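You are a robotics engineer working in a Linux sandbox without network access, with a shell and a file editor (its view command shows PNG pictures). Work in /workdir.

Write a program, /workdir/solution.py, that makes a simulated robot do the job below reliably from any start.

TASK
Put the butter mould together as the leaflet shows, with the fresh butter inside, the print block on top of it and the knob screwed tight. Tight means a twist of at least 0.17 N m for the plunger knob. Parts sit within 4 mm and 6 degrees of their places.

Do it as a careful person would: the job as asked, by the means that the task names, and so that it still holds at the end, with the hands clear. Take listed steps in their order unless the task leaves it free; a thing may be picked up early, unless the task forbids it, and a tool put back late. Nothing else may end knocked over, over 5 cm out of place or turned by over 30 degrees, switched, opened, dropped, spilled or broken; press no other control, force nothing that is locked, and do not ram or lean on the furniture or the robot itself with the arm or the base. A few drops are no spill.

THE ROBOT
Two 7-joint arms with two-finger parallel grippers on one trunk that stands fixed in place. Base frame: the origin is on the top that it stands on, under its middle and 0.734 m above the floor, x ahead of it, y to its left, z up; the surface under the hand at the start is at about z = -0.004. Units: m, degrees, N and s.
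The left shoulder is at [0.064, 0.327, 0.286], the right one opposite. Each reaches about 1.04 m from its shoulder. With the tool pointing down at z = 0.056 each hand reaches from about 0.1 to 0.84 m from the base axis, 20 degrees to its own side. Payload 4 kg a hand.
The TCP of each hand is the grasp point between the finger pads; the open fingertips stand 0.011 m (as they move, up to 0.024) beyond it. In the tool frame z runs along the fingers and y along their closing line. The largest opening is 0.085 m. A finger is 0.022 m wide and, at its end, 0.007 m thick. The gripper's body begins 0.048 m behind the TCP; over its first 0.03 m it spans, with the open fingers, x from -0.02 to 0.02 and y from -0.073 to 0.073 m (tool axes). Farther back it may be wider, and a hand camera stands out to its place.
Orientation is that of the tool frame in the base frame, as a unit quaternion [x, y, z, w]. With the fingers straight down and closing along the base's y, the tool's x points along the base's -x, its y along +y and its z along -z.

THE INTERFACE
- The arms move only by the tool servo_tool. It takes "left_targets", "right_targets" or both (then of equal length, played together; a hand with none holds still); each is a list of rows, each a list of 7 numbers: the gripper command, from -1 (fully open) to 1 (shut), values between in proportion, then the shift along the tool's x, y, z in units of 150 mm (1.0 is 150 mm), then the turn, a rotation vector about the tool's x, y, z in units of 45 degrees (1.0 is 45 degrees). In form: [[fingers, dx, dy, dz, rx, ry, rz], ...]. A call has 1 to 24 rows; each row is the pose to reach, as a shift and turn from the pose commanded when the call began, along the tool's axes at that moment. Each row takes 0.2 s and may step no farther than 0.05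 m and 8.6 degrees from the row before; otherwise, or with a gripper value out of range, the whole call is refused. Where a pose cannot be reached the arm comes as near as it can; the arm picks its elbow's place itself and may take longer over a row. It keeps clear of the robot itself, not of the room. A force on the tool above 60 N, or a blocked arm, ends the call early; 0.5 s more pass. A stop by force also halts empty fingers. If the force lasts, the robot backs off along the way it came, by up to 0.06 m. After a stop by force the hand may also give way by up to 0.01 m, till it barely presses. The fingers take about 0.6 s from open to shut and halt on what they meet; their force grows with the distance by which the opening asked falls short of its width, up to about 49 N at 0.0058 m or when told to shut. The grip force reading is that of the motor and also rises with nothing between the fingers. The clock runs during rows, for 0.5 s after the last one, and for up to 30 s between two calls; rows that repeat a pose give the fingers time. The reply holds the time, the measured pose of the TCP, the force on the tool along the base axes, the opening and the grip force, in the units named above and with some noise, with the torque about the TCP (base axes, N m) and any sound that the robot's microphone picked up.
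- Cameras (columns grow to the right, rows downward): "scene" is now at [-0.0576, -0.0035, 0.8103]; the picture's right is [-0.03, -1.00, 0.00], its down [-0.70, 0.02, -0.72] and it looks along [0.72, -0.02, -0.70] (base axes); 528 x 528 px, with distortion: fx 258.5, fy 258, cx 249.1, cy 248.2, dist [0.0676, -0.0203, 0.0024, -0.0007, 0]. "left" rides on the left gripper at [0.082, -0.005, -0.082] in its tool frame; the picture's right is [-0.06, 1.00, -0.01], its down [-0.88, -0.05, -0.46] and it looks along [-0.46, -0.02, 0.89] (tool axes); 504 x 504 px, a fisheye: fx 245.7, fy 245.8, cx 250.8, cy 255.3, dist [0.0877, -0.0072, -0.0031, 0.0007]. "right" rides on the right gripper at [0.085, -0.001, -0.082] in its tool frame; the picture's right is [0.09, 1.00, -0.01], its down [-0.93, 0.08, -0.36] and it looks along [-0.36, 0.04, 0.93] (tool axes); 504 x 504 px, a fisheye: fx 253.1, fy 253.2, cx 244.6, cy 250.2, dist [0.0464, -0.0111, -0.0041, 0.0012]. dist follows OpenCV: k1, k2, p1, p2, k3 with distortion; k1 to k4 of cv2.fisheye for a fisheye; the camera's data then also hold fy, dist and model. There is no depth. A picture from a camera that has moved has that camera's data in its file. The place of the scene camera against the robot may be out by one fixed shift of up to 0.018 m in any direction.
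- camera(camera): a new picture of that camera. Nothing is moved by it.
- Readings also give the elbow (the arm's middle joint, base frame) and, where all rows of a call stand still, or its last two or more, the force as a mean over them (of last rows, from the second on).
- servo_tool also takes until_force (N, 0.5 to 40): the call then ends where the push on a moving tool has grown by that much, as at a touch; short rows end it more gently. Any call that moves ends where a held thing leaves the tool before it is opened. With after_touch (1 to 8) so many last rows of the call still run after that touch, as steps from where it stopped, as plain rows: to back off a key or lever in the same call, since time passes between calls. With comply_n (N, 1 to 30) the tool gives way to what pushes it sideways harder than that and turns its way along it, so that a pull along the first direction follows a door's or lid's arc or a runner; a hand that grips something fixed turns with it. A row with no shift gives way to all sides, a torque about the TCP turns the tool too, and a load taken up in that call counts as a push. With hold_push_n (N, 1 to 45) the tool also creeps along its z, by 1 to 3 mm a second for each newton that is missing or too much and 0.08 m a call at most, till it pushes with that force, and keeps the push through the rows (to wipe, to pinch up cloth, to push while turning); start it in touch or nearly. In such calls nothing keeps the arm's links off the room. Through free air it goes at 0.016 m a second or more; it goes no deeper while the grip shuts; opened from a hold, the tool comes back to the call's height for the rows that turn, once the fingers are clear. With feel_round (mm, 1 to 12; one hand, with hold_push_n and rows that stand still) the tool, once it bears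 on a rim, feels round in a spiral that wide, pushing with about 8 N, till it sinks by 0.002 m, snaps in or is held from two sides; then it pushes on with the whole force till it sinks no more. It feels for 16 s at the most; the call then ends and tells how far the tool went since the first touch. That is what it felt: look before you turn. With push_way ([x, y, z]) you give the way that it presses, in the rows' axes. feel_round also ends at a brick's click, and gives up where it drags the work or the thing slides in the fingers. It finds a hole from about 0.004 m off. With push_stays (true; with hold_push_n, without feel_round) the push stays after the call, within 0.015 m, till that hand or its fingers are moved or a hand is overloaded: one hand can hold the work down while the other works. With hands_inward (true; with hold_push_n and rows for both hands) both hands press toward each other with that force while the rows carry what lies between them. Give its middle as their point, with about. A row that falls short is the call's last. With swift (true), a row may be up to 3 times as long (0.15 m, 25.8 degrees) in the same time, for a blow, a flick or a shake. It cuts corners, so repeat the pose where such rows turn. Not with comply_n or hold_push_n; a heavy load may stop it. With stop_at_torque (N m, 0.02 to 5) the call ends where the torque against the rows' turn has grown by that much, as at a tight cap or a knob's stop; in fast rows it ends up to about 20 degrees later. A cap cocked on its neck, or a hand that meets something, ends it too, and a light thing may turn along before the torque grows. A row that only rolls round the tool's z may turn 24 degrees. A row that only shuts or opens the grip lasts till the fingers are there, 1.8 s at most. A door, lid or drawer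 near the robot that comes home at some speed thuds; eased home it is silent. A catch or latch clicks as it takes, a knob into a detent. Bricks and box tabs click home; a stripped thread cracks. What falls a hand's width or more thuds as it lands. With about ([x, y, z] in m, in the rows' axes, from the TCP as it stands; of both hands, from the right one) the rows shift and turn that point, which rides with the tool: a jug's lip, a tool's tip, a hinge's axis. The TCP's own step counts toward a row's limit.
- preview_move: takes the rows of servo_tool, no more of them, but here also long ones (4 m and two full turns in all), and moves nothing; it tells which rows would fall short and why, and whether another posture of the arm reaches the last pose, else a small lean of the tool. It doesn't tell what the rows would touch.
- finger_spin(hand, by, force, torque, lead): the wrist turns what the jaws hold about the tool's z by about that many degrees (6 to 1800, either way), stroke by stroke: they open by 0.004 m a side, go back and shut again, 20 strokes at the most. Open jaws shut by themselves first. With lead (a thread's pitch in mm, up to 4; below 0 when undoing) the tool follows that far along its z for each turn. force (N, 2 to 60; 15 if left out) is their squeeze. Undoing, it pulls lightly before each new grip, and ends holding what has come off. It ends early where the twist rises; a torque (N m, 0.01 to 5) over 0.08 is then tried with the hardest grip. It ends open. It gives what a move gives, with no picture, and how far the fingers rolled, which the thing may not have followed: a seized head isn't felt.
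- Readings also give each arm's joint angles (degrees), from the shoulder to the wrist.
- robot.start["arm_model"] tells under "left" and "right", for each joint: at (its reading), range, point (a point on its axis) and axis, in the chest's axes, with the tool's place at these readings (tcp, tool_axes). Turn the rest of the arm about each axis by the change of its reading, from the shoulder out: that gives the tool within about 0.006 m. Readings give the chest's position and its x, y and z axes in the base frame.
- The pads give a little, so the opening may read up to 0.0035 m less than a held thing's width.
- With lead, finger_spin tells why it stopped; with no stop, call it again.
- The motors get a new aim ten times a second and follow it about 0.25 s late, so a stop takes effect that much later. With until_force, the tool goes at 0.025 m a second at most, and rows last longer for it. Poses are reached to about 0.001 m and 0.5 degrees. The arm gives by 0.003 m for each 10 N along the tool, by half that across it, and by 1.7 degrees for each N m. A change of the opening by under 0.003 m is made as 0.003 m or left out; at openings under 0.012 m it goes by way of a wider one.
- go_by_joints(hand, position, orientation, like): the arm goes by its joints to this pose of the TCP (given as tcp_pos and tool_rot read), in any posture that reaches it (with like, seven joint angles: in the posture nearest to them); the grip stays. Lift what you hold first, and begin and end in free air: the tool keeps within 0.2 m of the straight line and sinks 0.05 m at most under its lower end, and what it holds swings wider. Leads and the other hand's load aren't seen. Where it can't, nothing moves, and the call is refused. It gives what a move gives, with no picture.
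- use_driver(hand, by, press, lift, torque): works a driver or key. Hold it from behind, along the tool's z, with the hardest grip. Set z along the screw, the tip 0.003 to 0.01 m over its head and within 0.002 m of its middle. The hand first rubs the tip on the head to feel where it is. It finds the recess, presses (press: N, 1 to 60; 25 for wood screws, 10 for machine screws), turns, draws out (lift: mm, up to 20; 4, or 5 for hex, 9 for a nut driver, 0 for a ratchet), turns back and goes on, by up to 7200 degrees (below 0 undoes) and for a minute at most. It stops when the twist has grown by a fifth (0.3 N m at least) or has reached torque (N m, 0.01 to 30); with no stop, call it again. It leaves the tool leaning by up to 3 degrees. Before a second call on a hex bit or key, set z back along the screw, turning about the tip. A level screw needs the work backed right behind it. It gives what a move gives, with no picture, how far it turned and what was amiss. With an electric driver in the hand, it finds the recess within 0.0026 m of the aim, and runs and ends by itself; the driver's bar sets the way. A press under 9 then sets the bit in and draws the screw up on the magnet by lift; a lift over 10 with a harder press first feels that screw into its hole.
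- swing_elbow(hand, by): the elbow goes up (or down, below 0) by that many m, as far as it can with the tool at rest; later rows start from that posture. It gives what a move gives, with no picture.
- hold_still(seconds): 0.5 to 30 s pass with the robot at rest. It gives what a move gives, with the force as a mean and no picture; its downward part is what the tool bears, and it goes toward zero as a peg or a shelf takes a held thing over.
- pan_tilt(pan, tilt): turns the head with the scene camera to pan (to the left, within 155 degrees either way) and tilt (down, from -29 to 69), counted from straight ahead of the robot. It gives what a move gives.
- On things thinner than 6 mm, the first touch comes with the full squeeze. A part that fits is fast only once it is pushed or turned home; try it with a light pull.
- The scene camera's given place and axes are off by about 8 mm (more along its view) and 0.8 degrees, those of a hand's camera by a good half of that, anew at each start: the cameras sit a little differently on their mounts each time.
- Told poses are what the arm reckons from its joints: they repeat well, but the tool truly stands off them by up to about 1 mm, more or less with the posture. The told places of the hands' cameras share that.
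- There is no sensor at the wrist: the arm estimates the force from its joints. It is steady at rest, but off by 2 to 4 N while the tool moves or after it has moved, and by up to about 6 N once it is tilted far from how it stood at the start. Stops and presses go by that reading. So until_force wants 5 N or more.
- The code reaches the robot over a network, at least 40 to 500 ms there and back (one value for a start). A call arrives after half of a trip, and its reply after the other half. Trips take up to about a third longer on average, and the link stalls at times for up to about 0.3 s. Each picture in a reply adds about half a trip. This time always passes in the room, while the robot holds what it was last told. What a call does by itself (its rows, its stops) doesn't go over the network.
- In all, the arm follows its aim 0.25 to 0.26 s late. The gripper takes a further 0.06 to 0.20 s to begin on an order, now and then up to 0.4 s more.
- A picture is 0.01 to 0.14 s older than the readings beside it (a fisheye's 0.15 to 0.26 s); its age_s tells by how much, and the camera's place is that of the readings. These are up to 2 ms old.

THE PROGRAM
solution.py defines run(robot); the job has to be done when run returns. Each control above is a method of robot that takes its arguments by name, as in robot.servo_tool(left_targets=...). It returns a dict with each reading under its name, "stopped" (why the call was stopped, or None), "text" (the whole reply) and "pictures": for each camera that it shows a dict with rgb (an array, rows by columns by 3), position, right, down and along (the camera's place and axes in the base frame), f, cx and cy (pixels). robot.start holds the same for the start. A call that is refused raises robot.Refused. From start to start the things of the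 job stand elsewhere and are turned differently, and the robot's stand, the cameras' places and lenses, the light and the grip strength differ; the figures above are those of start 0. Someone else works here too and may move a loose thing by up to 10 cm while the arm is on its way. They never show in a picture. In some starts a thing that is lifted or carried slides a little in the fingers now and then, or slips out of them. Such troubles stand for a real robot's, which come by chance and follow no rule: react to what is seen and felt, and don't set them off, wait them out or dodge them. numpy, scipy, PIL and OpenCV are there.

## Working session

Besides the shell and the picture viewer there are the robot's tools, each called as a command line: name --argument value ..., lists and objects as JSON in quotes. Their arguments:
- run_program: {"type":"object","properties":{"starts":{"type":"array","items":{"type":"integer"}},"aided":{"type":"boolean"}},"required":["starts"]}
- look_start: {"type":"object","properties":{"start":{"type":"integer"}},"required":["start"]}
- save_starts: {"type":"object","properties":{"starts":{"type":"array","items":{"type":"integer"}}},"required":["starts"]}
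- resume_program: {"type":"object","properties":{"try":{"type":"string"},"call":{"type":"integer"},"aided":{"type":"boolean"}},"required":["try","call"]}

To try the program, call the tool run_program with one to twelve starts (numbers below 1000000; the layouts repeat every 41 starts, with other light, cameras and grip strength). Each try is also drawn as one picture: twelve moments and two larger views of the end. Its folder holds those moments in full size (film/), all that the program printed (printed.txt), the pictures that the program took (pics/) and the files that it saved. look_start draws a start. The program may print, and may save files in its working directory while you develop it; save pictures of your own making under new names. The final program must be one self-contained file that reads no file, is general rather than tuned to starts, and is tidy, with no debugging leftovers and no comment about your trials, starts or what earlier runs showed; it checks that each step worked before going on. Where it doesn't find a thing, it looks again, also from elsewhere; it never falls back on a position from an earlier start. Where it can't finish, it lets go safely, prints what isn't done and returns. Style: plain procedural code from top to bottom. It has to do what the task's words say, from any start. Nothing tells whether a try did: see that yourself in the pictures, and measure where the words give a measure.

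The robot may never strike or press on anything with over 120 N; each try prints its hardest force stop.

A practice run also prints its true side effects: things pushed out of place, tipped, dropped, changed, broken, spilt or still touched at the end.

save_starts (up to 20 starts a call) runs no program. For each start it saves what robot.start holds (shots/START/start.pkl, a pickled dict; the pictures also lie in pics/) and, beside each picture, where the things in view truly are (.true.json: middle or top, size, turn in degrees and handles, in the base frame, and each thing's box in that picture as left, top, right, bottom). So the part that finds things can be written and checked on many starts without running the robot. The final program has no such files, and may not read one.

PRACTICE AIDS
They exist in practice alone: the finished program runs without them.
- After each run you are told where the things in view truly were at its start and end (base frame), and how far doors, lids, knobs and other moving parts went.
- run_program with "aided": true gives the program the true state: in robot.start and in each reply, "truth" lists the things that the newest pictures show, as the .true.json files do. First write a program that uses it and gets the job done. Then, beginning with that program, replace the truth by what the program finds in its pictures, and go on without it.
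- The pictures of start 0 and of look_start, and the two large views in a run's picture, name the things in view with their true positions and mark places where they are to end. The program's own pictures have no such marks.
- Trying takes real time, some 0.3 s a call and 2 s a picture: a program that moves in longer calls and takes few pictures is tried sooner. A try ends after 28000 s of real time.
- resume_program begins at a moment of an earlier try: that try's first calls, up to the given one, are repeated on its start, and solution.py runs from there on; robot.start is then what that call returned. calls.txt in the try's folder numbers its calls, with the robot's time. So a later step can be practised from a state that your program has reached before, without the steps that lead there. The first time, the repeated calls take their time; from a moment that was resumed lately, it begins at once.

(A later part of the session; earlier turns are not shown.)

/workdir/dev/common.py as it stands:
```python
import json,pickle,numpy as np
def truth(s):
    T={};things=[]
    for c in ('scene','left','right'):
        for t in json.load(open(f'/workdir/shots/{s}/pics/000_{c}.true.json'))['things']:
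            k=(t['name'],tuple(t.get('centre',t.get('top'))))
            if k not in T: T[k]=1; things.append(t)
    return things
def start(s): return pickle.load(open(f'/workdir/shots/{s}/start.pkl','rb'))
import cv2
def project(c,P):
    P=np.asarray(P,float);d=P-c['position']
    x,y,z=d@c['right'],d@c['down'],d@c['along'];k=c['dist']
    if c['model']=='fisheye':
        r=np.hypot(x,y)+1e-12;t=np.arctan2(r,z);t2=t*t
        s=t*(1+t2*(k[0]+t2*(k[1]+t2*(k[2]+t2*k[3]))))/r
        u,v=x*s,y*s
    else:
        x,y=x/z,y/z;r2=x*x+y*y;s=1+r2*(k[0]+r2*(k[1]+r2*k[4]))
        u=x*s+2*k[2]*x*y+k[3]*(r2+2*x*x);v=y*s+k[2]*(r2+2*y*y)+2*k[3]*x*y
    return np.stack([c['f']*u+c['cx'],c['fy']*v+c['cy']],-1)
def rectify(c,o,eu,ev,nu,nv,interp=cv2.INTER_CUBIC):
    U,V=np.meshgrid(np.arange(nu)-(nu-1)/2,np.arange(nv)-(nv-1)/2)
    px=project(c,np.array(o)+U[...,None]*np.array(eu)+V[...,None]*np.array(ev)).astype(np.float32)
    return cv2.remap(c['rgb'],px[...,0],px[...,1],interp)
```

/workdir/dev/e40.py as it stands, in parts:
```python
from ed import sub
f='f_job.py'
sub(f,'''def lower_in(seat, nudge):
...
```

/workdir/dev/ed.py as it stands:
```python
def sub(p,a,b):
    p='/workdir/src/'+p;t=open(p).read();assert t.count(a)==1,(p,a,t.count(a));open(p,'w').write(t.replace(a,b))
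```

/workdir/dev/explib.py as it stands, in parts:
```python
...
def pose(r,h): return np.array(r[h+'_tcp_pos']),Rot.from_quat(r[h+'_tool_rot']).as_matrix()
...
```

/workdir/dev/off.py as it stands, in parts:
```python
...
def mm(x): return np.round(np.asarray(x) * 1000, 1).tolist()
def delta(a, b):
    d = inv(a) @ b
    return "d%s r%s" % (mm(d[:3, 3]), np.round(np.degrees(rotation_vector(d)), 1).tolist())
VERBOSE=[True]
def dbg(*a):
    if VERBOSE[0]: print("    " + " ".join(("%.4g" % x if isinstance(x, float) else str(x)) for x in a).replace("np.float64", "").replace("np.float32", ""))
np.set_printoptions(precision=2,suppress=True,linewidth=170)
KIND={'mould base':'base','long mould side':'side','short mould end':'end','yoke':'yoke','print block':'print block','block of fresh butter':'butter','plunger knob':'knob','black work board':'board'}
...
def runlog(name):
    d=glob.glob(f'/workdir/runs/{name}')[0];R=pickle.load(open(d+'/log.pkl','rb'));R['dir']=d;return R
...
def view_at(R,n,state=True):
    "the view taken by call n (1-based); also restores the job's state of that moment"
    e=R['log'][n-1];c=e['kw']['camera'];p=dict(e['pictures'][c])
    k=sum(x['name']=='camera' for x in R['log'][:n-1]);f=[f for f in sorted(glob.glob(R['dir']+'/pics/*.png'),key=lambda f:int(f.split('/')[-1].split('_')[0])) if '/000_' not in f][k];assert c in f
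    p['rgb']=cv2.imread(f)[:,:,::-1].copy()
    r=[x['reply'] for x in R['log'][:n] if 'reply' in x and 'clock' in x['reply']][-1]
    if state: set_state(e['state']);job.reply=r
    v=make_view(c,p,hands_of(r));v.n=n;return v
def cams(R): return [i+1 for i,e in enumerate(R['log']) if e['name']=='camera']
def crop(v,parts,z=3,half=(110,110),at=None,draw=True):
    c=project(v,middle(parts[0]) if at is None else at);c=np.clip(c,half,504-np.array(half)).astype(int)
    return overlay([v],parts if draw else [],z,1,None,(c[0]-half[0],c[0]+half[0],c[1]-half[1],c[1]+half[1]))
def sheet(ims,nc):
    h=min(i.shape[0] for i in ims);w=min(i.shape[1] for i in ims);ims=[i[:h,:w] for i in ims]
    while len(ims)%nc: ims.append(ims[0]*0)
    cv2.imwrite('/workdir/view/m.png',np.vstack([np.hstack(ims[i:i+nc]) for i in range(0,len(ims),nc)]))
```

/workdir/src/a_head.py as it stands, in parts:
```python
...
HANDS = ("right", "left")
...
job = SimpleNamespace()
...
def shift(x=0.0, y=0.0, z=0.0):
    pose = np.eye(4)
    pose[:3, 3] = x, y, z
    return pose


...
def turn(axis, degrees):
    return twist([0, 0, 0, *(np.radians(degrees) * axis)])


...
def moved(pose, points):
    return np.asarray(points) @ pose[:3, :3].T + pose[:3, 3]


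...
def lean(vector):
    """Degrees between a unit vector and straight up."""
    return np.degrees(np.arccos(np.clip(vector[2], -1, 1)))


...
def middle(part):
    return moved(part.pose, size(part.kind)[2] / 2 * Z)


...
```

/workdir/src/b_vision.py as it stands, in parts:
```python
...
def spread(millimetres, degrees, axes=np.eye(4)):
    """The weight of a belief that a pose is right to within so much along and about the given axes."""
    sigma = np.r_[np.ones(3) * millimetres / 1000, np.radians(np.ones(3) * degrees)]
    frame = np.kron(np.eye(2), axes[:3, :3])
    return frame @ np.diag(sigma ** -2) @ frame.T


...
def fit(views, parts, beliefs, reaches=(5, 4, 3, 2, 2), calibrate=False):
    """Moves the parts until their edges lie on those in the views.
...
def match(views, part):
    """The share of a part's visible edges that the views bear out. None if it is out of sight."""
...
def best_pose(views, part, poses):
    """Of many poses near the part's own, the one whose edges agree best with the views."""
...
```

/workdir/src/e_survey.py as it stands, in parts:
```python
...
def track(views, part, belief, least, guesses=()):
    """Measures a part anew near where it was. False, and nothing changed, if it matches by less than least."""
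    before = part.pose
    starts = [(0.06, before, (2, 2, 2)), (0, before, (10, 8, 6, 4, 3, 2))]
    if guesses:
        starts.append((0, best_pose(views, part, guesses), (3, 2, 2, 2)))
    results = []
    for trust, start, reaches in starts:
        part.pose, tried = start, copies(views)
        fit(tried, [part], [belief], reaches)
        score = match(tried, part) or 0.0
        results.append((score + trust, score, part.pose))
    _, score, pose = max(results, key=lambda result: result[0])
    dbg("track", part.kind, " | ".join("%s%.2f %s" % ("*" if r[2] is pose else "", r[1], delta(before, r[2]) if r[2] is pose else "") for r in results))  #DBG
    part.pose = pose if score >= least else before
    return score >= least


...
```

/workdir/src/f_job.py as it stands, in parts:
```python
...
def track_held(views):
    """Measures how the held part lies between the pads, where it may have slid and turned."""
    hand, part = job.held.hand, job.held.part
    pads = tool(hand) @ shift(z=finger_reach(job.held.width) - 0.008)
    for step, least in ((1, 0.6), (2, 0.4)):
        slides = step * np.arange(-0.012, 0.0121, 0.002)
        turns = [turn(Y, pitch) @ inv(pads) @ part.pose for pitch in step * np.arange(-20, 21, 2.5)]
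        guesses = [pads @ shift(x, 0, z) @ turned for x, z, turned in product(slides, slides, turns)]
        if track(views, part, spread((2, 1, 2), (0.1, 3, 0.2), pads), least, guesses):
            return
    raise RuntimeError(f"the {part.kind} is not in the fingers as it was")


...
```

```bash
cd /workdir; grep -v -E "camera|guides|track base" runs/035_start57/log.txt | cut -c1-130
```

```text
2 t694.5 go_by r  p[433.5, 24.3, 189.9] F[1.2, -0.3, -0.5] w32.7 g14.0 q[39, 27, -3, 96, -4, 46, 24]
    track knob *0.56 d[1.9, 1.5, -3.4] r[1.4, -1.4, 0.0] | 0.54  | 0.60 
    track knob *0.56 d[1.9, 1.5, -3.4] r[1.4, -1.4, 0.0] | 0.54  | 0.61 
6 t697.5 servo r  p[433.5, 24.9, 168.4] F[-0.1, -1.1, 0.7] w32.7 g14.0
7 t698.8 servo r  p[433.5, 24.9, 168.2] F[0.1, -1.0, 0.6] w32.7 g71.7
    track knob *0.64 d[0.2, 0.3, -1.0] r[0.3, -0.3, 0.0] | 0.55  | 0.65 
11 t701.5 servo r  p[434.1, 24.6, 163.4] F[-0.9, -0.2, 1.5] w32.7 g71.5
12 t702.9 servo r {'until_force': 8} p[433.2, 25.6, 155.7] F[0.2, 0.1, 1.8] w32.7 g71.0
    lowered knob stop 6.7 short 6.8 d[-0.0, -0.5, 6.8] r[0.2, 0.2, -0.0]
13 t707.7 servo r  p[433.4, 25.2, 155.5] F[-0.7, -0.5, -0.1] w32.7 g71.3
    rubbed -1.5
14 t712.5 servo r  p[433.5, 25.5, 155.2] F[0.5, -0.1, 0.6] w32.7 g71.4
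    rubbed -1.8
15 t714.1 servo r  p[433.1, 25.0, 164.8] F[1.0, -0.7, -1.7] w32.7 g71.2
    pulled False
19 t716.3 servo r  p[434.0, 25.0, 168.7] F[-0.2, 0.1, -0.5] w32.7 g71.3
    track knob *0.64 d[0.5, -0.1, -1.0] r[-0.5, 0.5, 0.0] | 0.62  | 0.47 
23 t719.0 servo r  p[432.8, 21.0, 163.7] F[-0.4, -0.2, -0.7] w32.7 g71.3
24 t720.5 servo r {'until_force': 8} p[433.3, 21.8, 155.7] F[-0.1, -0.5, 0.3] w32.7 g71.8
    lowered knob stop 6.7 short 6.8 d[-1.7, -1.6, 6.9] r[-2.8, 2.9, 0.1]
25 t725.2 servo r  p[433.1, 21.8, 155.9] F[0.9, -1.4, -0.7] w32.7 g71.0
    rubbed -1.1
26 t730.0 servo r  p[433.2, 21.9, 155.4] F[-0.1, 0.2, -0.3] w32.7 g71.6
    rubbed -1.6
27 t731.6 servo r  p[433.0, 21.4, 164.9] F[-0.6, -0.5, -1.0] w32.7 g71.3
    pulled False
31 t733.8 servo r  p[432.6, 21.3, 167.9] F[-0.2, -0.8, -0.4] w32.7 g71.0
    track knob *0.59 d[0.2, 0.6, -1.6] r[-1.3, 1.3, 0.0] | 0.59  | 0.55 
    track knob *0.59 d[0.2, 0.6, -1.6] r[-1.3, 1.3, 0.0] | 0.59  | 0.55 
35 t736.7 servo r  p[434.8, 25.3, 164.4] F[0.4, -1.3, 1.4] w32.7 g71.2
36 t738.1 servo r {'until_force': 8} p[435.7, 26.9, 158.4] F[3.0, 1.5, 3.5] w32.7 g71.1
    lowered knob stop 6.7 short 8.7 d[-0.6, 0.2, 8.7] r[2.8, -2.4, 0.1]
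37 t742.9 servo r  p[435.7, 26.8, 157.0] F[3.7, 2.2, 2.0] w32.7 g71.1
    rubbed -0.9
38 t747.7 servo r  p[435.9, 26.1, 157.5] F[3.6, 1.6, 0.8] w32.7 g71.5
    rubbed -0.4
39 t749.3 servo r  p[434.9, 25.6, 165.5] F[0.9, 0.4, -1.1] w32.7 g71.6
    pulled False
43 t751.5 servo r  p[434.6, 25.6, 168.8] F[0.1, -0.1, -1.8] w32.7 g71.1
    track knob *0.66 d[0.8, 0.0, -0.3] r[1.5, -1.5, 0.0] | 0.59  | 0.68 
47 t754.3 servo r  p[431.3, 23.7, 163.4] F[0.4, 0.3, -0.1] w32.7 g71.0
48 t755.7 servo r {'until_force': 8} p[432.3, 24.9, 156.2] F[1.7, 0.1, 2.3] w32.7 g71.4
    lowered knob stop 6.7 short 7.2 d[-0.9, -1.0, 7.2] r[-0.2, -0.1, -0.0]
49 t760.5 servo r  p[432.7, 24.5, 155.9] F[1.7, 0.8, 1.8] w32.7 g70.9
    rubbed -1.3
50 t765.2 servo r  p[432.3, 24.2, 155.6] F[0.5, 1.4, 0.7] w32.7 g70.9
    rubbed -1.6
51 t766.9 servo r  p[431.8, 24.4, 164.9] F[0.3, -1.7, -0.2] w32.7 g71.0
    pulled False
55 t769.1 servo r  p[431.7, 24.0, 168.4] F[-0.1, -1.3, 0.2] w32.7 g70.9
    track knob *0.62 d[0.5, -0.5, 0.1] r[0.8, -0.8, 0.0] | 0.58  | 0.58 
59 t772.0 servo r  p[432.3, 18.3, 161.7] F[0.2, -0.4, -0.1] w32.7 g71.1
60 t773.5 servo r {'until_force': 8} p[432.4, 18.9, 154.3] F[-0.9, -0.5, 1.2] w32.7 g71.2
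    lowered knob stop 6.7 short 7 d[-3.0, -3.1, 7.1] r[-5.7, 5.5, 0.3]
61 t778.3 servo r  p[432.5, 18.8, 153.8] F[-0.1, -0.6, 1.1] w32.7 g71.1
    rubbed -1.6
62 t783.1 servo r  p[432.6, 18.4, 153.7] F[0.6, 0.5, -0.7] w32.7 g70.9
    rubbed -1.7
63 t784.7 servo r  p[432.0, 18.2, 163.3] F[-0.5, -1.1, 0.0] w32.7 g70.8
    pulled False
67 t786.9 servo r  p[432.3, 18.3, 166.5] F[-1.0, -1.2, -0.3] w32.7 g71.2
    track knob *0.61 d[-0.6, 1.1, -1.5] r[-0.7, 0.7, 0.0] | 0.53  | 0.48 
71 t790.0 servo r  p[434.7, 24.7, 163.5] F[0.2, -1.4, 0.8] w32.7 g71.0
72 t791.6 servo r {'until_force': 8} p[435.0, 25.0, 161.8] F[-0.2, -1.2, 4.5] w32.7 g70.6 ["stopped in row 4 (right hand): the for
    lowered knob stop 6.7 short 13 d[2.0, 2.3, 13.0] r[5.6, -5.5, 0.3]
73 t796.4 servo r  p[435.3, 24.9, 161.4] F[1.2, -0.1, 5.7] w32.7 g70.8
74 t797.6 servo r {'until_force': 8} p[435.4, 25.0, 160.6] F[0.8, -1.1, 9.5] w32.7 g71.1
    lowered knob stop 6.7 short 11.8 d[1.6, 2.5, 11.8] r[5.7, -5.4, 0.3]
75 t802.4 servo r  p[436.3, 25.3, 161.0] F[2.1, -0.9, 5.7] w32.7 g71.0
76 t803.4 servo r {'until_force': 8} p[435.8, 25.0, 160.4] F[0.4, -1.6, 9.7] w32.7 g71.3
    lowered knob stop 6.7 short 11.6 d[1.2, 2.5, 11.6] r[5.6, -5.5, 0.3]
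77 t804.4 servo r  p[434.2, 24.5, 167.3] F[0.8, -0.4, 0.8] w32.7 g70.8
    TROUBLE the knob doesn't go in
78 t808.2 go_by l  p[419.5, 480.7, 380.1] F[0.2, -2.4, -0.3] w85.3 g0.0 q[-21, 10, 3, 82, -1, 88, 0]
79 t809.2 servo r  p[434.5, 24.8, 189.6] F[1.0, -0.3, -0.5] w32.7 g71.0
80 t812.5 go_by r  p[524.3, -136.2, 189.9] F[0.2, -0.7, 0.3] w32.7 g71.0 q[26, 24, 1, 100, 8, 43, -28]
81 t814.3 servo r  p[523.8, -136.0, 84.4] F[0.4, -0.9, 0.5] w32.7 g70.9
82 t818.1 servo r {'until_force': 7} p[524.2, -135.8, 56.6] F[-0.4, -0.7, 5.7] w32.7 g70.5
83 t819.4 servo r  p[524.4, -135.7, 54.4] F[0.8, -0.4, 0.7] w41.6 g0.0
84 t820.9 servo r  p[524.3, -135.8, 94.9] F[-0.1, -0.3, -0.7] w41.6 g0.0
85 t822.1 servo r  p[524.4, -135.7, 95.0] F[-0.3, -0.1, -0.4] w85.3 g0.1
86 t823.8 servo r  p[523.8, -136.3, 190.7] F[0.8, -0.2, -0.9] w85.3 g0.0
87 t827.4 go_by r  p[541.8, -173.0, 219.9] F[0.2, -1.0, -0.4] w85.3 g0.1 q[19, 31, 1, 82, -1, 68, -85]
90 t833.7 go_by r  p[562.8, -120.2, 219.8] F[1.4, -1.9, 0.6] w85.3 g0.1 q[22, 36, -1, 72, 0, 72, 0]
93 t840.1 go_by r  p[511.4, -98.6, 220.2] F[1.1, 0.0, 0.1] w85.3 g0.0 q[27, 31, 0, 81, 0, 68, 85]
96 t846.0 go_by r  p[489.6, -151.2, 220.6] F[0.6, -0.2, 0.3] w85.3 g0.0 q[0, 30, -36, 89, 19, 67, 163]
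    seek knob [526.4, -135.8, 26.3] 0.86[ 0.521 -0.133  0.02 ] 0.86[ 0.521 -0.133  0.02 ] 0.74[ 0.522 -0.133  0.021]
99 t856.6 go_by r  p[530.2, -129.4, 146.2] F[0.7, -1.3, 0.8] w85.3 g0.1 q[2, 41, -36, 86, 27, 61, 159]
102 t863.6 go_by r  p[520.0, -143.1, 146.6] F[0.6, -0.2, 0.1] w85.3 g0.1 q[21, 34, -1, 90, 0, 56, 61]
105 t871.7 go_by r  p[512.9, -127.0, 146.1] F[1.6, -0.9, 0.3] w85.3 g0.0 q[24, 34, 0, 90, 0, 55, -61]
    examine knob [520.9, -133.2, 19.6] 0.86(72) 0.38(114) 0.29(95) 0.32(54) 0.55(53) 0.58(57) 0.32(52) 0.28(82)
    examined knob 0.8445 [520.4, -133.2, 19.7] 72.72
    sits ('knob', 0, 0, 98, 0) [85.8, -156.7, -99.0] d[153.9, 108.6, -87.7] r[71.7, -12.2, 8.8]
108 t877.7 go_by l  p[549.2, 222.7, 254.3] F[0.2, -1.4, 2.4] w85.3 g0.0 q[-3, 40, 1, 66, -27, 92, -53]
    pick knob right cost 4.03 [520.4, -133.2, 19.7] d[2.4, 8.8, 43.8] r[90.5, -118.0, 29.4] 0.05669
109 t885.4 go_by r  p[498.0, -131.0, 190.2] F[0.1, -1.3, 0.8] w85.3 g0.1 q[40, 19, -1, 122, 67, 29, 75]
    track knob *0.84 d[0.0, 0.4, -1.4] r[-0.1, -0.2, -0.1] | 0.84 
112 t888.5 servo r  p[499.4, -130.2, 75.7] F[-0.5, 0.2, 0.7] w85.3 g0.0
    track knob *0.91 d[-0.0, 0.0, -0.1] r[-0.0, -0.1, -0.0] | 0.95 
115 t891.0 servo r  p[499.7, -130.2, 65.7] F[-0.3, -0.2, 1.5] w57.2 g0.1
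116 t893.3 servo r {'until_force': 8} p[500.0, -130.8, 36.2] F[-1.4, -0.5, 0.7] w57.2 g0.1
117 t894.3 servo r  p[499.9, -130.8, 36.3] F[-1.3, -0.3, 0.8] w35.9 g0.0
118 t895.5 servo r  p[499.9, -130.9, 36.3] F[-1.4, -0.5, 1.0] w32.4 g19.6
    grip knob 32.7 32.4 19.6
119 t896.7 servo r  p[500.0, -129.9, 56.5] F[-1.2, -0.7, -1.2] w32.4 g19.5
120 t898.7 servo r  p[499.2, -130.6, 189.9] F[-1.2, -0.2, 0.9] w32.4 g19.9
121 t905.4 go_by r  p[435.0, 14.3, 189.9] F[-0.3, -1.6, 0.5] w32.4 g19.6 q[22, 27, -1, 107, -50, 44, 107]
    track knob *0.86 d[0.3, 1.5, 2.1] r[1.0, -0.3, -0.0] | 0.85  | 0.85 
125 t908.2 servo r  p[434.5, 15.4, 160.4] F[-0.4, -1.0, 0.9] w32.4 g19.7
126 t909.2 servo r  p[434.1, 15.6, 160.4] F[-0.6, -1.3, 0.7] w32.4 g72.1
    track knob *0.87 d[0.2, 0.8, -1.1] r[1.1, -0.3, -0.0] | 0.88  | 0.85 
130 t911.9 servo r  p[434.1, 15.7, 156.4] F[0.1, -0.8, 0.9] w32.4 g72.3
131 t913.5 servo r {'until_force': 8} p[434.2, 15.5, 147.7] F[-0.7, -1.0, 0.6] w32.4 g72.1
    lowered knob stop 6.7 short 6.1 d[0.3, 0.3, 6.1] r[0.2, -0.0, 0.0]
132 t918.2 servo r  p[434.7, 15.9, 147.9] F[-0.3, -1.1, 0.4] w32.4 g71.8
    rubbed -1.9
133 t923.1 servo r  p[434.4, 15.8, 147.8] F[-0.2, 0.0, 1.4] w32.4 g71.7
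    rubbed -2
134 t924.7 servo r  p[434.1, 15.6, 157.3] F[-0.9, -0.2, -1.1] w32.4 g72.4
    pulled True
138 t927.7 servo r {'until_force': 6} p[433.8, 15.9, 148.0] F[-0.9, -1.1, 0.7] w32.4 g71.8
139 t928.9 servo r  p[434.8, 15.9, 148.2] F[-0.8, -1.3, 1.2] w41.6 g0.1
140 t930.3 servo r  p[434.1, 15.5, 188.7] F[1.0, -0.9, -0.5] w41.6 g0.0
141 t931.6 servo r  p[433.9, 15.7, 188.4] F[0.5, -1.2, -1.0] w84.8 g0.0
    track knob *0.85 d[-0.2, -0.6, -2.1] r[-0.2, -0.4, 0.0] | 0.85 
    sits ('knob', 0, 0, 98, 0) [-0.2, 0.1, 6.0] d[0.3, -0.2, 6.0] r[-0.2, -0.4, -0.0]
145 t939.5 go_by r  p[419.7, -440.0, 379.9] F[0.8, -1.3, -0.1] w84.8 g0.0 q[-15, 8, 3, 84, 0, 88, 1]
146 t943.0 go_by l  p[419.6, 480.7, 380.4] F[0.0, -2.1, -0.3] w85.3 g0.1 q[-20, 10, 4, 82, -1, 88, 1]
```

```bash
cd /workdir/dev && cat > e41.py <<'EOF'
from ed import sub
f='f_job.py'
sub(f,'''    for step, least in ((1, 0.6), (2, 0.4)):
        slides = step * np.arange(-0.012, 0.0121, 0.002)
        turns = [turn(Y, pitch) @ inv(pads) @ part.pose for pitch in step * np.arange(-20, 21, 2.5)]
''','''    for slide, tip, least in ((0.012, 20, 0.7), (0.024, 40, 0.4)):
        slides = np.arange(-slide, slide + 0.001, 0.002)
        turns = [turn(Y, pitch) @ inv(pads) @ part.pose for pitch in np.arange(-tip, tip + 1, 2.5)]
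''')
EOF
python3 e41.py; cat > t38.py <<'EOF'
from off import *
for name,cs in(('035_start57',(4,5)),('035_start57',(9,10)),('035_start57',(21,22)),('035_start57',(33,34)),('032_start57',(381,382)),('032_start57',(386,387))):
    R=runlog(name);V=[view_at(R,c) for c in cs];t=time.time();track_held(V);k=job.held.part
    print(name,cs,'lean %.1f'%lean(k.pose[:3,2]),mm(middle(k)),[(t.get('tilt'),t['centre']) for t in R['log'][cs[0]-1]['reply'].get('truth',[]) if 'knob' in t['name']],'%.1fs'%(time.time()-t))
EOF
python3 t38.py; cd ../runs; for k in side end yoke butter "print block" knob; do echo "$k: $(grep -h -B8 "lowered $k" 03[012]*/log.txt | grep "track $k" | grep -o '\*0\.[0-9]*' | tr -d '*' | sort | head -14 | tr '\n' ' ') n=$(grep -h -B8 "lowered $k" 03[012]*/log.txt | grep -c "track $k")"; done
```

```text
side: 0.70 0.70 0.72 0.74 0.74 0.74 0.75 0.76 0.76 0.77 0.78 0.78 0.78 0.78  n=67
end: 0.69 0.72 0.74 0.74 0.74 0.75 0.76 0.76 0.77 0.78 0.78 0.79 0.80 0.80  n=68
yoke: 0.56 0.56 0.66 0.68 0.69 0.70 0.71 0.72 0.72 0.72 0.73 0.73 0.74 0.74  n=68
butter: 0.58 0.58 0.58 0.58 0.60 0.60 0.62 0.64 0.69 0.72 0.72 0.75 0.76 0.78  n=36
print block: 0.76 0.76 0.77 0.79 0.80 0.81 0.82 0.83 0.83 0.84 0.84 0.84 0.85 0.85  n=33
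knob: 0.61 0.70 0.70 0.71 0.74 0.77 0.78 0.78 0.80 0.80 0.80 0.80 0.81 0.81  n=36Traceback (most recent call last):
  File "/workdir/dev/t38.py", line 3, in <module>
    R=runlog(name);V=[view_at(R,c) for c in cs];t=time.time();track_held(V);k=job.held.part
                      ~~~~~~~^^^^^
  File "/workdir/dev/off.py", line 57, in view_at
    k=sum(x['name']=='camera' for x in R['log'][:n-1]);f=[f for f in sorted(glob.glob(R['dir']+'/pics/*.png'),key=lambda f:int(f.split('/')[-1].split('_')[0])) if '/000_' not in f][k];assert c in f
                                                                                                                                                                                               ^^^^^^
AssertionError
```

```bash
cd /workdir/dev && ls ../runs/035_start57/pics | sort -n | head -8; ls ../runs/035_start57/pics | wc -l; grep -c camera ../runs/035_start57/log.txt; python3 - <<'EOF'
t=open('off.py').read()
t=t.replace("k=sum(x['name']=='camera' for x in R['log'][:n-1]);","k=-sum(x['name']=='camera' for x in R['log'][n-1:]);")
open('off.py','w').write(t)
EOF
python3 t38.py
```

```text
424_left.json
424_left.png
428_right.json
428_right.png
429_left.json
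429_left.png
433_right.json
433_right.png
84
41
    track knob *0.56 d[1.9, 1.5, -3.4] r[1.4, -1.4, 0.0] | 0.54  | 0.60 
    track knob *0.56 d[1.9, 1.5, -3.4] r[1.4, -1.4, 0.0] | 0.54  | 0.60 
035_start57 (4, 5) lean 2.1 [434.0, 26.2, 160.5] [(28, [0.437, 0.03, 0.16])] 1.1s
    track knob *0.64 d[0.2, 0.3, -1.0] r[0.3, -0.3, 0.0] | 0.55  | 0.65 
    track knob *0.64 d[0.2, 0.3, -1.0] r[0.3, -0.3, 0.0] | 0.55  | 0.65 
035_start57 (9, 10) lean 1.0 [434.2, 26.9, 137.3] [(29, [0.437, 0.031, 0.139])] 0.9s
    track knob *0.64 d[0.5, -0.1, -1.0] r[-0.5, 0.5, 0.0] | 0.62  | 0.47 
    track knob *0.64 d[0.5, -0.1, -1.0] r[-0.5, 0.5, 0.0] | 0.62  | 0.47 
035_start57 (21, 22) lean 0.6 [434.2, 26.8, 136.6] [(30, [0.438, 0.031, 0.138])] 1.0s
    track knob *0.59 d[0.2, 0.6, -1.6] r[-1.3, 1.3, 0.0] | 0.59  | 0.55 
    track knob *0.59 d[0.2, 0.6, -1.6] r[-1.3, 1.3, 0.0] | 0.59  | 0.54 
035_start57 (33, 34) lean 5.6 [434.1, 24.9, 136.4] [(33, [0.438, 0.029, 0.139])] 0.9s
    track knob 0.34  | 0.57  | *0.60 d[1.6, 1.0, -7.2] r[-2.7, 2.7, 0.0]
    track knob 0.34  | 0.57  | *0.60 d[1.6, 1.0, -7.2] r[-2.7, 2.7, 0.0]
032_start57 (381, 382) lean 3.6 [433.4, 25.2, 156.8] [(28, [0.437, 0.03, 0.16])] 0.9s
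    track knob *0.70 d[0.0, 0.1, -0.7] r[-0.0, 0.1, -0.0] | 0.66  | 0.64 
    track knob *0.70 d[0.0, 0.1, -0.7] r[-0.0, 0.1, -0.0] | 0.66  | 0.64 
032_start57 (386, 387) lean 0.2 [434.5, 27.0, 137.3] [(4, [0.435, 0.028, 0.139])] 1.2s
```

```bash
cd /workdir/dev && cat > e42.py <<'EOF'
from ed import sub
f='f_job.py'
sub(f,'''        slides = np.arange(-slide, slide + 0.001, 0.002)
        turns = [turn(Y, pitch) @ inv(pads) @ part.pose for pitch in np.arange(-tip, tip + 1, 2.5)]
        guesses = [pads @ shift(x, 0, z) @ turned for x, z, turned in product(slides, slides, turns)]
''','''        slides = [pads @ shift(x, 0, z) for x, z in product(np.arange(-slide, slide + 0.001, 0.002), repeat=2)]
        turns = [turn(Y, pitch) @ inv(pads) @ part.pose for pitch in np.arange(-tip, tip + 1, 2.5)]
        guesses = [best_pose(views, part, slides @ turned) for turned in turns]
''')
sub('e_survey.py','''    if guesses:
        starts.append((0, best_pose(views, part, guesses), (3, 2, 2, 2)))
''','''    starts += [(0, guess, (3, 2, 2, 2)) for guess in guesses]
''')
sub('e_survey.py','''for r in results))  #DBG''','''for i, r in enumerate(results) if i < 2 or r[2] is pose))  #DBG''')
EOF
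python3 e42.py; python3 t38.py; cat > t39.py <<'EOF'
"re-run track_held on all aims of runs; compare with the pose the run went on with"
from off import *
import re
VERBOSE[0]=False
NAME={v:k for k,v in KIND.items()}
for d in sorted(glob.glob('/workdir/runs/'+sys.argv[1])):
    R=runlog(d.split('/')[-1]);C=cams(R);o=[];tt=[]
    for c in C:
        if c+1 in C and R['log'][c-1]['state'].get('held'):
            V=[view_at(R,c),view_at(R,c+1)];p=job.held.part;before=p.pose;t=time.time()
            try: track_held(V)
            except RuntimeError: o.append('%d %s LOST'%(c,p.kind));continue
            tt.append(time.time()-t)
            T=[t for k in(c-1,c) for t in R['log'][k]['reply'].get('truth',[]) if t['name']==NAME[p.kind]]
            if not T: continue
            T=min(T,key=lambda t:norm(t['centre']-middle(p)))
            mid=moved(p.pose,T['size'][2]/2*Z);e=norm(mid-T['centre'])*1000;a=lean(p.pose[:3,2])-T.get('tilt',0)
            if e>2.5 or abs(a)>3: o.append('%d %s e%.1f a%.0f m%.2f'%(c,p.kind,e,a,match(V,p)))
    print(d.split('/')[-1],len(tt),'t%.1f/%.1f'%(np.mean(tt),max(tt)),o,flush=True)
EOF
(OMP_NUM_THREADS=1 timeout 550 python3 t39.py '031_*' > /tmp/a.txt &) ; OMP_NUM_THREADS=1 timeout 550 python3 t39.py '032_*'; cat /tmp/a.txt
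```

```text
    track knob 0.56  | 0.54  | *0.75 d[-7.4, -6.0, -3.2] r[-16.9, 17.0, -0.0]
035_start57 (4, 5) lean 23.9 [437.0, 29.3, 159.2] [(28, [0.437, 0.03, 0.16])] 0.9s
    track knob 0.64  | 0.55  | *0.75 d[-9.6, -7.6, 0.6] r[-18.3, 18.4, -0.0]
035_start57 (9, 10) lean 25.3 [437.4, 30.4, 137.1] [(29, [0.437, 0.031, 0.139])] 0.9s
    track knob 0.64  | 0.62  | *0.75 d[-9.6, -8.1, 1.7] r[-18.7, 18.8, -0.0]
035_start57 (21, 22) lean 26.2 [437.8, 30.7, 137.4] [(30, [0.438, 0.031, 0.138])] 0.9s
    track knob 0.59  | 0.59  | *0.77 d[-9.5, -6.9, 1.5] r[-18.1, 18.2, -0.0]
035_start57 (33, 34) lean 29.3 [437.7, 28.6, 138.0] [(33, [0.438, 0.029, 0.139])] 0.8s
    track knob 0.34  | 0.57  | *0.75 d[-7.3, -6.0, -3.4] r[-18.2, 18.3, -0.0]
032_start57 (381, 382) lean 25.7 [436.7, 28.8, 158.9] [(28, [0.437, 0.03, 0.16])] 0.9s
    track knob *0.70 d[0.0, 0.1, -0.7] r[-0.0, 0.1, -0.0] | 0.66 
    track knob *0.70 d[0.0, 0.1, -0.7] r[-0.0, 0.1, -0.0] | 0.66 
032_start57 (386, 387) lean 0.2 [434.5, 27.0, 137.3] [(4, [0.435, 0.028, 0.139])] 3.1s
032_start41 18 t1.0/1.1 []
032_start42 19 t1.0/1.2 []
032_start43 19 t1.3/4.0 ['108 side e3.0 a-1 m0.81', '113 side e2.6 a-1 m0.88', '123 side e3.0 a0 m0.72', '187 end e2.5 a-0 m0.72', '218 end e3.1 a0 m0.76', '223 end e3.7 a0 m0.80', '361 yoke e2.9 a0 m0.73', '387 butter e3.4 a0 m0.70', '391 butter e4.3 a1 m0.42', '422 print block e2.6 a-1 m0.76']
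032_start44 18 t1.1/3.1 []
032_start46 18 t1.2/3.4 ['238 yoke e3.7 a-1 m0.59']
032_start48 18 t1.0/3.2 []
032_start49 18 t1.0/1.3 []
032_start52 18 t0.9/1.3 ['77 side e3.2 a-1 m0.77', '82 side e3.7 a0 m0.75', '113 side e2.8 a0 m0.38', '175 end e2.9 a0 m0.45', '265 butter e3.2 a0 m0.48', '269 butter e3.6 a0 m0.28', '295 print block e3.9 a0 m0.84', '300 print block e3.9 a0 m0.89']
032_start53 18 t1.1/3.4 []
032_start56 23 t0.9/1.3 ['183 end e3.3 a0 m0.83', '408 knob e0.9 a-4 m0.65', '418 knob e0.6 a-6 m0.71']
032_start57 22 t1.1/3.1 ['386 knob e1.8 a-4 m0.66', '459 knob e1.3 a-3 m0.77']
032_start64 18 t1.4/3.9 []
031_start63 18 t0.9/1.2 []
031_start64 12 t1.5/4.7 []
031_start65 18 t1.0/1.3 []
031_start66 18 t1.2/4.7 []
031_start70 16 t0.9/1.2 []
031_start71 18 t1.0/2.9 ['78 side e3.9 a0 m0.86', '83 side e4.2 a0 m0.82', '109 side e3.8 a0 m0.46', '114 side e3.2 a0 m0.52', '140 end e3.5 a0 m0.89', '145 end e3.4 a-1 m0.82', '171 end e2.6 a-1 m0.57', '176 end e3.7 a0 m0.61', '202 yoke e3.4 a0 m0.88', '207 yoke e3.3 a0 m0.84', '236 yoke e4.5 a-7 m0.64', '241 yoke e9.1 a6 m0.58', '323 butter e4.4 a0 m0.89', '327 butter e4.9 a0 m0.85', '352 print block e3.8 a1 m0.84', '357 print block e5.0 a-1 m0.78', '383 knob e3.3 a0 m0.54', '388 knob e2.6 a-1 m0.65']
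031_start72 18 t1.1/4.0 []
031_start73 18 t1.5/3.5 []
031_start74 18 t1.0/1.1 []
031_start76 18 t1.0/1.2 []
031_start77 18 t1.1/3.2 []
031_start78 18 t0.9/1.3 []
```

```bash
cd /workdir/dev && awk '/^230 /{p=1} /^256 /{exit} p' ../runs/031_start71/log.txt | grep -v -E "camera|guides" | cut -c1-140; cat > t38.py <<'EOF'
from off import *
ims=[]
for name,cs in(('031_start71',(236,237)),('031_start71',(241,242))):
    R=runlog(name);V=[view_at(R,c) for c in cs];t=time.time();k=job.held.part
    ims+=[crop(v,[k],1.5,(110,110)) if v.name==job.held.hand else crop(v,[k],3.3,(50,50)) for v in V]
    track_held(V)
    ims+=[crop(v,[k],1.5,(110,110)) if v.name==job.held.hand else crop(v,[k],3.3,(50,50)) for v in V]
    print(name,cs,'lean %.1f'%lean(k.pose[:3,2]),mm(middle(k)),[(t.get('tilt'),t['centre']) for t in R['log'][cs[0]-1]['reply'].get('truth',[]) if 'yoke' in t['name']],'%.1fs'%(time.time()-t))
print({k:delta(np.eye(4),m) for k,m in job.mount.items()},mm(job.base.pose[:3,3]),[t for t in R['start']['truth'] if 'base' in t['name']],job.scale)
sheet(ims,4)
EOF
python3 t38.py
```

```text
230 t454.0 servo l  p[744.7, 99.4, 51.8] F[0.3, -0.4, -0.7] w14.3 g13.7
    grip yoke 14 14.3 13.7
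231 t455.4 servo l  p[745.0, 99.7, 72.2] F[0.2, 0.3, -1.4] w14.3 g14.1
232 t457.4 servo l  p[745.0, 99.0, 189.4] F[0.1, 0.0, -1.5] w14.3 g14.2
233 t461.8 go_by l  p[502.7, 84.6, 190.2] F[-1.0, -0.9, -1.6] w14.3 g13.6 q[28, 32, 0, 85, 0, 63, 18]
234 t464.1 go_by r  p[618.0, -114.6, 254.0] F[0.1, 0.2, 1.2] w85.3 g0.1 q[6, 52, -1, 43, -28, 98, -68]
    track yoke *0.65 d[-0.1, 0.3, -0.1] r[0.0, -1.2, -0.1] | 0.59  | 0.65 
    track base *0.88 d[-1.0, -1.1, -0.0] r[0.0, 0.0, -0.0] | 0.88 
238 t467.9 servo l  p[501.8, 85.1, 143.3] F[0.2, 1.2, -0.2] w14.3 g13.9
239 t469.0 servo l  p[501.7, 84.1, 143.5] F[0.0, -0.4, -0.1] w14.3 g81.6
    track yoke *0.56 d[-0.3, -0.1, -0.6] r[0.0, 0.4, 0.0] | 0.59  | 0.57 
    track yoke *0.56 d[-0.3, -0.1, -0.6] r[0.0, 0.4, 0.0] | 0.59  | 0.43 
    track base *0.90 d[-0.1, 0.3, -0.0] r[-0.0, 0.0, -0.0] | 0.90 
243 t473.0 servo l  p[502.6, 83.4, 139.2] F[-1.2, -0.4, -0.4] w14.3 g81.4
244 t476.0 servo l {'until_force': 8} p[503.2, 83.4, 121.0] F[-0.6, -0.5, 5.7] w14.3 g81.4
    lowered yoke stop 5 short 7.7 d[-0.6, -0.3, 7.7] r[0.0, -0.0, 0.0]
245 t481.0 servo l  p[503.1, 83.8, 120.7] F[0.6, -1.3, 3.3] w14.3 g81.5
246 t482.0 servo l {'until_force': 8} p[503.0, 83.7, 120.7] F[0.7, -1.2, 3.2] w14.3 g81.3
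    lowered yoke stop 5 short 7.4 d[-0.1, -0.4, 7.4] r[-0.1, -0.2, 0.0]
247 t486.9 servo l  p[503.2, 83.7, 118.7] F[-0.4, -0.1, -1.1] w14.3 g80.9
248 t487.9 servo l {'until_force': 8} p[502.5, 83.9, 118.8] F[0.2, 0.7, -1.8] w14.3 g80.9
    lowered yoke stop 5 short 5.5 d[0.1, -0.1, 5.5] r[-0.0, 0.1, 0.0]
249 t489.1 servo l  p[502.5, 83.9, 118.8] F[-0.6, 0.2, -1.6] w23.6 g0.1
250 t490.8 servo l  p[502.5, 83.6, 158.6] F[0.6, 0.0, -1.5] w23.6 g0.1
251 t492.4 servo l  p[502.4, 83.5, 158.1] F[0.6, 0.2, -1.7] w85.3 g0.1
    track base *0.90 d[0.0, 0.1, -0.0] r[-0.0, 0.0, 0.0] | 0.90 
    track yoke *0.74 d[0.8, 0.2, -0.5] r[0.6, -0.2, 0.9] | 0.75 
    sits ('yoke', 75, 0, 61, 90) [-0.4, 0.5, -0.5] d[0.6, 0.1, -0.5] r[0.6, -0.2, 0.5]
255 t495.7 servo l  p[502.3, 83.6, 190.3] F[1.0, 0.2, -2.0] w85.3 g0.1
    track yoke *0.65 d[-0.1, 0.3, -0.1] r[0.0, -1.2, -0.1] | 0.59 
    track yoke *0.65 d[-0.1, 0.3, -0.1] r[0.0, -1.2, -0.1] | 0.59 
031_start71 (236, 237) lean 1.1 [502.9, 83.9, 161.4] [(0, [0.394, -0.017, 0.081]), (8, [0.502, 0.084, 0.157])] 2.8s
    track yoke 0.56  | 0.59  | *0.71 d[8.1, -0.5, 5.1] r[0.1, -14.2, 0.0]
031_start71 (241, 242) lean 14.2 [500.2, 86.3, 119.2] [(0, [0.394, -0.017, 0.081]), (8, [0.502, 0.083, 0.111])] 0.8s
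{'right': 'd[2.8, 9.1, -8.4] r[-0.2, -0.2, 0.2]', 'left': 'd[2.3, 5.3, -0.9] r[-0.0, 0.1, 0.2]', 'scene': 'd[0.0, 0.0, 0.0] r[0.0, 0.0, 0.0]'} [448.0, 32.0, 8.0] [{'name': 'mould base', 'centre': [0.448, 0.034, 0.019], 'size': [0.22, 0.13, 0.03], 'yaw': 43.0, 'tilt': 0, 'foot_top_z': [0.004, 0.034]}] 0.9980204779538655
```

View /workdir/view/m.png

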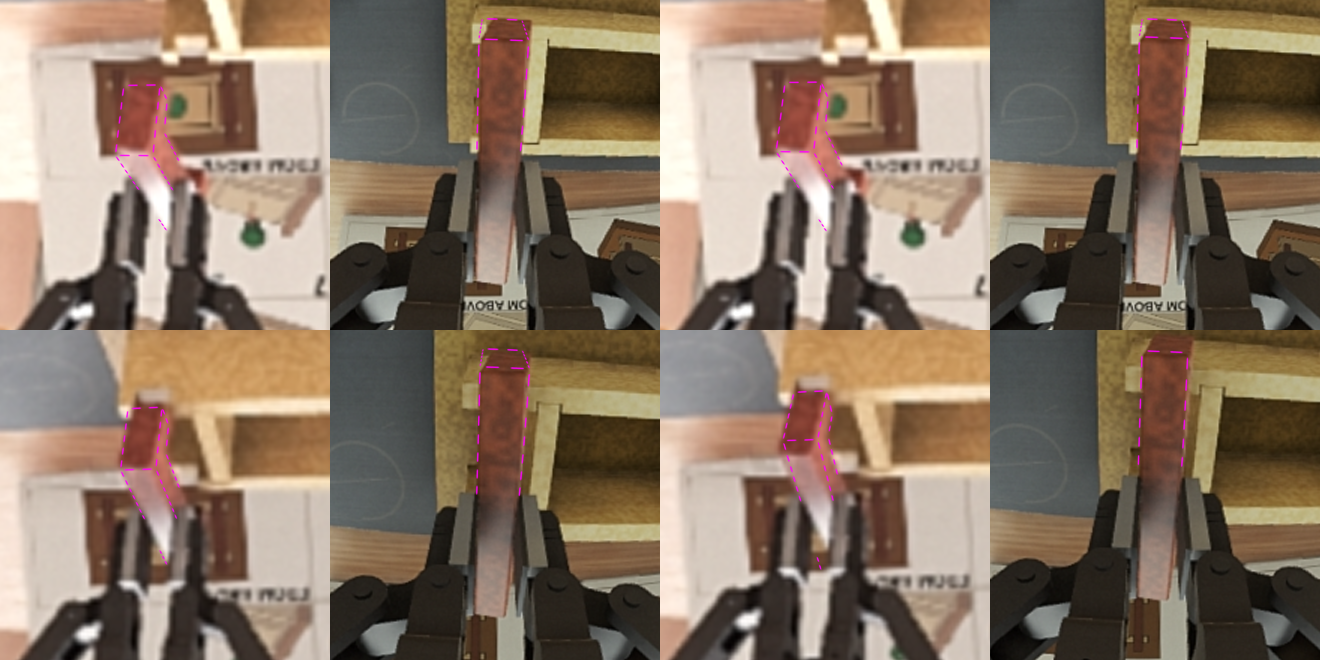

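```bash
cd /workdir/dev && cat > t40.py <<'EOF'
from off import *
for d in sorted(glob.glob('/workdir/runs/'+sys.argv[1])):
    R=runlog(d.split('/')[-1])
    st=[e['state'] for e in R['log'] if e.get('state') and e['state']['surveyed']]
    if not st: continue
    st=st[0];T=[t for t in R['start']['truth'] if 'base' in t['name']][0]
    print(d.split('/')[-1],mm(st['base'].pose[:3,3]-(*T['centre'][:2],T['foot_top_z'][0])),'scale %.3f %.3f'%(st['scale'],T['size'][0]/.22),[mm(st['mount'][h][:3,3]) for h in HANDS])
EOF
python3 t40.py '03[012]_*'
```

```text
030_start10 [0.2, 0.6, 1.4] scale 0.946 0.945 [[-5.8, 0.4, 6.5], [0.3, 1.7, 3.0]]
030_start13 [0.2, -0.4, -0.0] scale 0.975 0.973 [[-4.5, 0.8, 7.9], [3.4, 0.9, -3.3]]
030_start14 [-0.1, 0.1, -0.1] scale 0.985 0.982 [[1.8, -0.1, 7.3], [-2.4, 0.6, -1.4]]
030_start18 [0.2, -0.6, 1.3] scale 0.946 0.950 [[-6.1, -0.1, 8.2], [-0.4, -4.2, -3.0]]
030_start21 [-0.2, -1.1, 1.0] scale 0.986 0.986 [[0.0, -0.1, -5.4], [-0.2, 2.8, 2.4]]
030_start34 [-0.5, 0.0, 0.8] scale 0.976 0.973 [[-5.5, 2.4, -0.9], [2.1, -0.5, -2.7]]
030_start4 [-0.6, 0.4, -0.5] scale 0.975 0.973 [[-1.6, -6.0, 5.8], [3.0, -5.0, -3.4]]
030_start5 [-0.0, 0.0, -0.2] scale 1.000 1.000 [[-1.5, 2.1, 4.8], [0.5, 1.2, -0.7]]
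030_start6 [-0.3, -1.0, 1.1] scale 0.944 0.941 [[-0.8, -1.7, -3.1], [0.9, -2.8, -6.9]]
030_start9 [0.2, 0.3, 0.5] scale 0.981 0.977 [[-2.0, -2.3, 1.2], [2.6, 0.5, -3.7]]
031_start63 [-0.2, -0.4, 0.2] scale 0.950 0.950 [[-2.1, -3.9, 5.5], [3.3, -5.4, -2.7]]
031_start64 [-0.4, -0.5, 0.4] scale 0.999 1.000 [[-6.1, -3.1, -3.3], [-2.3, 2.6, -8.6]]
031_start65 [-0.4, 0.2, 0.3] scale 0.938 0.936 [[-1.0, -2.2, -4.4], [7.3, 0.7, 3.1]]
031_start66 [-0.2, 0.1, 0.7] scale 0.950 0.950 [[-2.2, -3.9, -8.4], [1.4, 0.5, -7.6]]
031_start70 [-0.1, 0.3, 0.5] scale 0.991 0.991 [[-3.0, -2.3, 1.2], [-1.0, 2.8, -0.8]]
031_start71 [-0.8, -0.8, 4.1] scale 0.998 1.000 [[2.8, 9.1, -8.4], [2.3, 5.3, -0.9]]
031_start72 [-0.4, 0.1, 1.1] scale 0.935 0.936 [[-0.4, 0.3, 8.9], [-0.8, 0.8, 2.4]]
031_start73 [0.0, 0.1, 1.0] scale 0.971 0.968 [[-6.1, 1.9, 0.3], [5.1, -5.1, -1.0]]
031_start74 [0.2, -0.4, 0.5] scale 0.925 0.927 [[-6.8, -0.2, -4.1], [-2.0, -4.3, 0.5]]
031_start76 [-0.0, -0.1, -0.3] scale 0.945 0.945 [[-3.2, -1.3, -6.4], [2.8, -2.8, 5.0]]
031_start77 [0.5, -0.3, 1.5] scale 0.995 0.991 [[1.0, 2.4, 6.1], [2.9, 0.2, -1.3]]
031_start78 [0.1, -0.2, 1.0] scale 0.926 0.927 [[-1.2, 0.3, -5.7], [3.9, -1.9, 6.5]]
032_start41 [-0.3, 0.2, -0.1] scale 0.995 0.995 [[0.2, 3.0, -2.3], [-1.5, -1.2, -10.9]]
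032_start42 [-0.4, -0.0, 1.5] scale 0.965 0.964 [[1.4, -0.7, 0.3], [3.6, 0.4, -7.3]]
032_start43 [1.1, -0.6, 2.8] scale 0.977 0.977 [[-1.1, 0.6, -7.5], [1.2, -0.9, -3.1]]
032_start44 [0.6, 0.4, 0.6] scale 0.963 0.959 [[-1.7, -1.3, -3.2], [-1.8, 1.3, -5.5]]
032_start46 [-0.3, 0.0, -0.0] scale 1.003 1.000 [[-3.1, -1.3, -5.3], [2.6, 1.5, 1.9]]
032_start48 [-0.4, -0.3, 0.3] scale 0.967 0.968 [[0.7, -1.9, -6.3], [1.5, -0.7, 0.9]]
032_start49 [-0.2, 0.4, 0.5] scale 0.990 0.991 [[4.8, -3.2, 8.9], [0.6, 1.3, -4.8]]
032_start52 [-0.6, 0.8, 2.7] scale 0.938 0.936 [[5.6, 4.0, 4.4], [1.6, 1.1, 2.3]]
032_start53 [-0.2, -0.5, -0.5] scale 0.970 0.968 [[-1.6, -1.9, -3.3], [0.2, -1.4, 2.3]]
032_start56 [-0.4, 0.4, 0.5] scale 0.925 0.927 [[-4.8, 0.0, -9.8], [1.8, 1.1, -7.3]]
032_start57 [0.7, 0.6, 0.9] scale 0.961 0.964 [[-1.2, 2.1, 4.8], [-0.9, 0.6, -6.1]]
032_start64 [-0.4, -0.4, 0.1] scale 0.999 1.000 [[-6.1, -3.3, -3.0], [-2.3, 2.5, -8.3]]
```

```bash
cd /workdir/dev && cat > t41.py <<'EOF'
from off import *
VERBOSE[0]=False
for name in sys.argv[1:]:
    R=runlog(name);C=cams(R);T=[t for t in R['start']['truth'] if 'base' in t['name']][0]
    pre=[c for c in C if not R['log'][c-1]['state']['surveyed']][-16:];post=[c for c in C if R['log'][c-1]['state']['surveyed']]
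    V=[view_at(R,c) for c in pre];view_at(R,post[0])
    err=lambda: mm(job.base.pose[:3,3]-(*T['centre'][:2],T['foot_top_z'][0]))
    o=[err()]
    found=[p for p in [job.base,*job.loose] if p.pose is not None]
    for i in range(4):
        fit(V,found,[spread(3,3)]*len(found),(4,3,2,2),calibrate=True);o.append(err())
    print(name,o,'tilts',[round(lean(-v.hands[HANDS.index(v.name)][0][:3,2])) for v in V[8:]])
    print('   slips',[mm(v.slip[:3,3]) for v in V[8:]],'match',[round(match([v],job.base),2) for v in V[8:]])
EOF
python3 t41.py 031_start71 032_start43 032_start52 032_start42 032_start53 031_start77 | sed 's/np.float64//g'
```

```text
031_start71 [[-0.8, -0.8, 4.1], [-0.4, -1.2, 2.9], [-0.4, -1.2, 2.3], [-0.4, -1.2, 1.9], [-0.4, -1.2, 1.8]] tilts [15, 20, 20, 0, 20, 0, 15, 20]
   slips [[0.3, -0.1, -0.3], [-0.0, -0.2, -0.0], [-0.5, 0.2, 0.2], [-0.4, 0.4, 0.1], [0.3, 0.0, -0.0], [0.1, 0.2, 0.1], [-0.6, -0.1, 0.0], [-0.8, 0.1, -0.1]] match [(0.95), (0.98), (0.9), (1.0), (0.99), (0.99), (1.0), (0.99)]
032_start43 [[1.1, -0.6, 2.8], [1.2, -0.6, 2.9], [1.2, -0.6, 3.0], [1.2, -0.6, 3.1], [1.2, -0.6, 3.2]] tilts [20, 20, 0, 15, 20, 20, 0, 15]
   slips [[-0.7, -0.0, -0.5], [-0.5, -0.2, -0.1], [0.0, 0.3, 0.4], [0.4, 0.2, 0.0], [-0.6, 0.2, 0.2], [0.2, 0.2, 0.1], [0.4, -0.0, 0.3], [-0.3, -0.2, -0.1]] match [(0.97), (0.97), (0.98), (0.96), (0.99), (0.99), (0.99), (1.0)]
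032_start52 [[-0.6, 0.8, 2.7], [0.5, -0.2, 1.6], [0.5, -0.2, 1.1], [0.5, -0.2, 0.8], [0.5, -0.2, 0.7]] tilts [15, 20, 20, 0, 20, 0, 15, 20]
   slips [[-0.1, -0.0, 0.3], [-0.0, -0.1, 0.3], [0.1, 0.0, -0.2], [-0.4, -0.2, 0.2], [-0.0, -0.0, 0.1], [0.2, -0.1, -0.2], [-0.2, -0.3, -0.2], [-0.2, -0.0, 0.1]] match [(0.97), (0.98), (0.98), (0.99), (0.99), (0.99), (0.99), (0.99)]
032_start42 [[-0.4, -0.0, 1.5], [-0.3, -0.0, 1.7], [-0.3, -0.0, 1.8], [-0.3, -0.0, 1.9], [-0.3, -0.0, 1.9]] tilts [15, 0, 20, 20, 20, 20, 0, 15]
   slips [[0.3, 0.2, -0.3], [-0.6, 0.1, -0.1], [-0.1, -0.1, 0.2], [0.1, -0.1, 0.1], [-0.3, -0.1, -0.3], [0.2, 0.0, -0.0], [0.0, 0.3, 0.2], [-0.3, -0.1, -0.4]] match [(0.98), (1.0), (0.96), (0.98), (0.98), (0.98), (0.98), (0.97)]
032_start53 [[-0.2, -0.5, -0.5], [-0.3, -0.5, -0.5], [-0.3, -0.5, -0.6], [-0.3, -0.5, -0.7], [-0.3, -0.5, -0.7]] tilts [15, 0, 20, 20, 20, 20, 0, 15]
   slips [[-0.4, 0.1, -0.0], [0.1, -0.3, 0.1], [0.2, -0.1, 0.2], [-0.6, -0.1, 0.1], [-0.1, 0.2, 0.1], [-0.3, -0.0, -0.1], [-0.3, -0.1, -0.3], [0.2, -0.0, -0.3]] match [(0.99), (0.99), (0.98), (0.92), (0.98), (0.98), (0.99), (0.97)]
031_start77 [[0.5, -0.3, 1.5], [0.6, -0.3, 1.1], [0.6, -0.3, 1.0], [0.6, -0.3, 1.0], [0.6, -0.3, 1.0]] tilts [20, 20, 0, 15, 20, 20, 0, 15]
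   slips [[0.2, 0.1, 0.3], [-0.1, -0.1, -0.6], [-0.6, 0.2, 0.0], [0.1, 0.2, -0.0], [-0.2, -0.2, 0.1], [-0.2, 0.3, 0.0], [0.0, 0.1, 0.2], [0.0, -0.4, 0.2]] match [(0.95), (0.97), (0.98), (0.97), (0.92), (0.99), (0.99), (1.0)]
```

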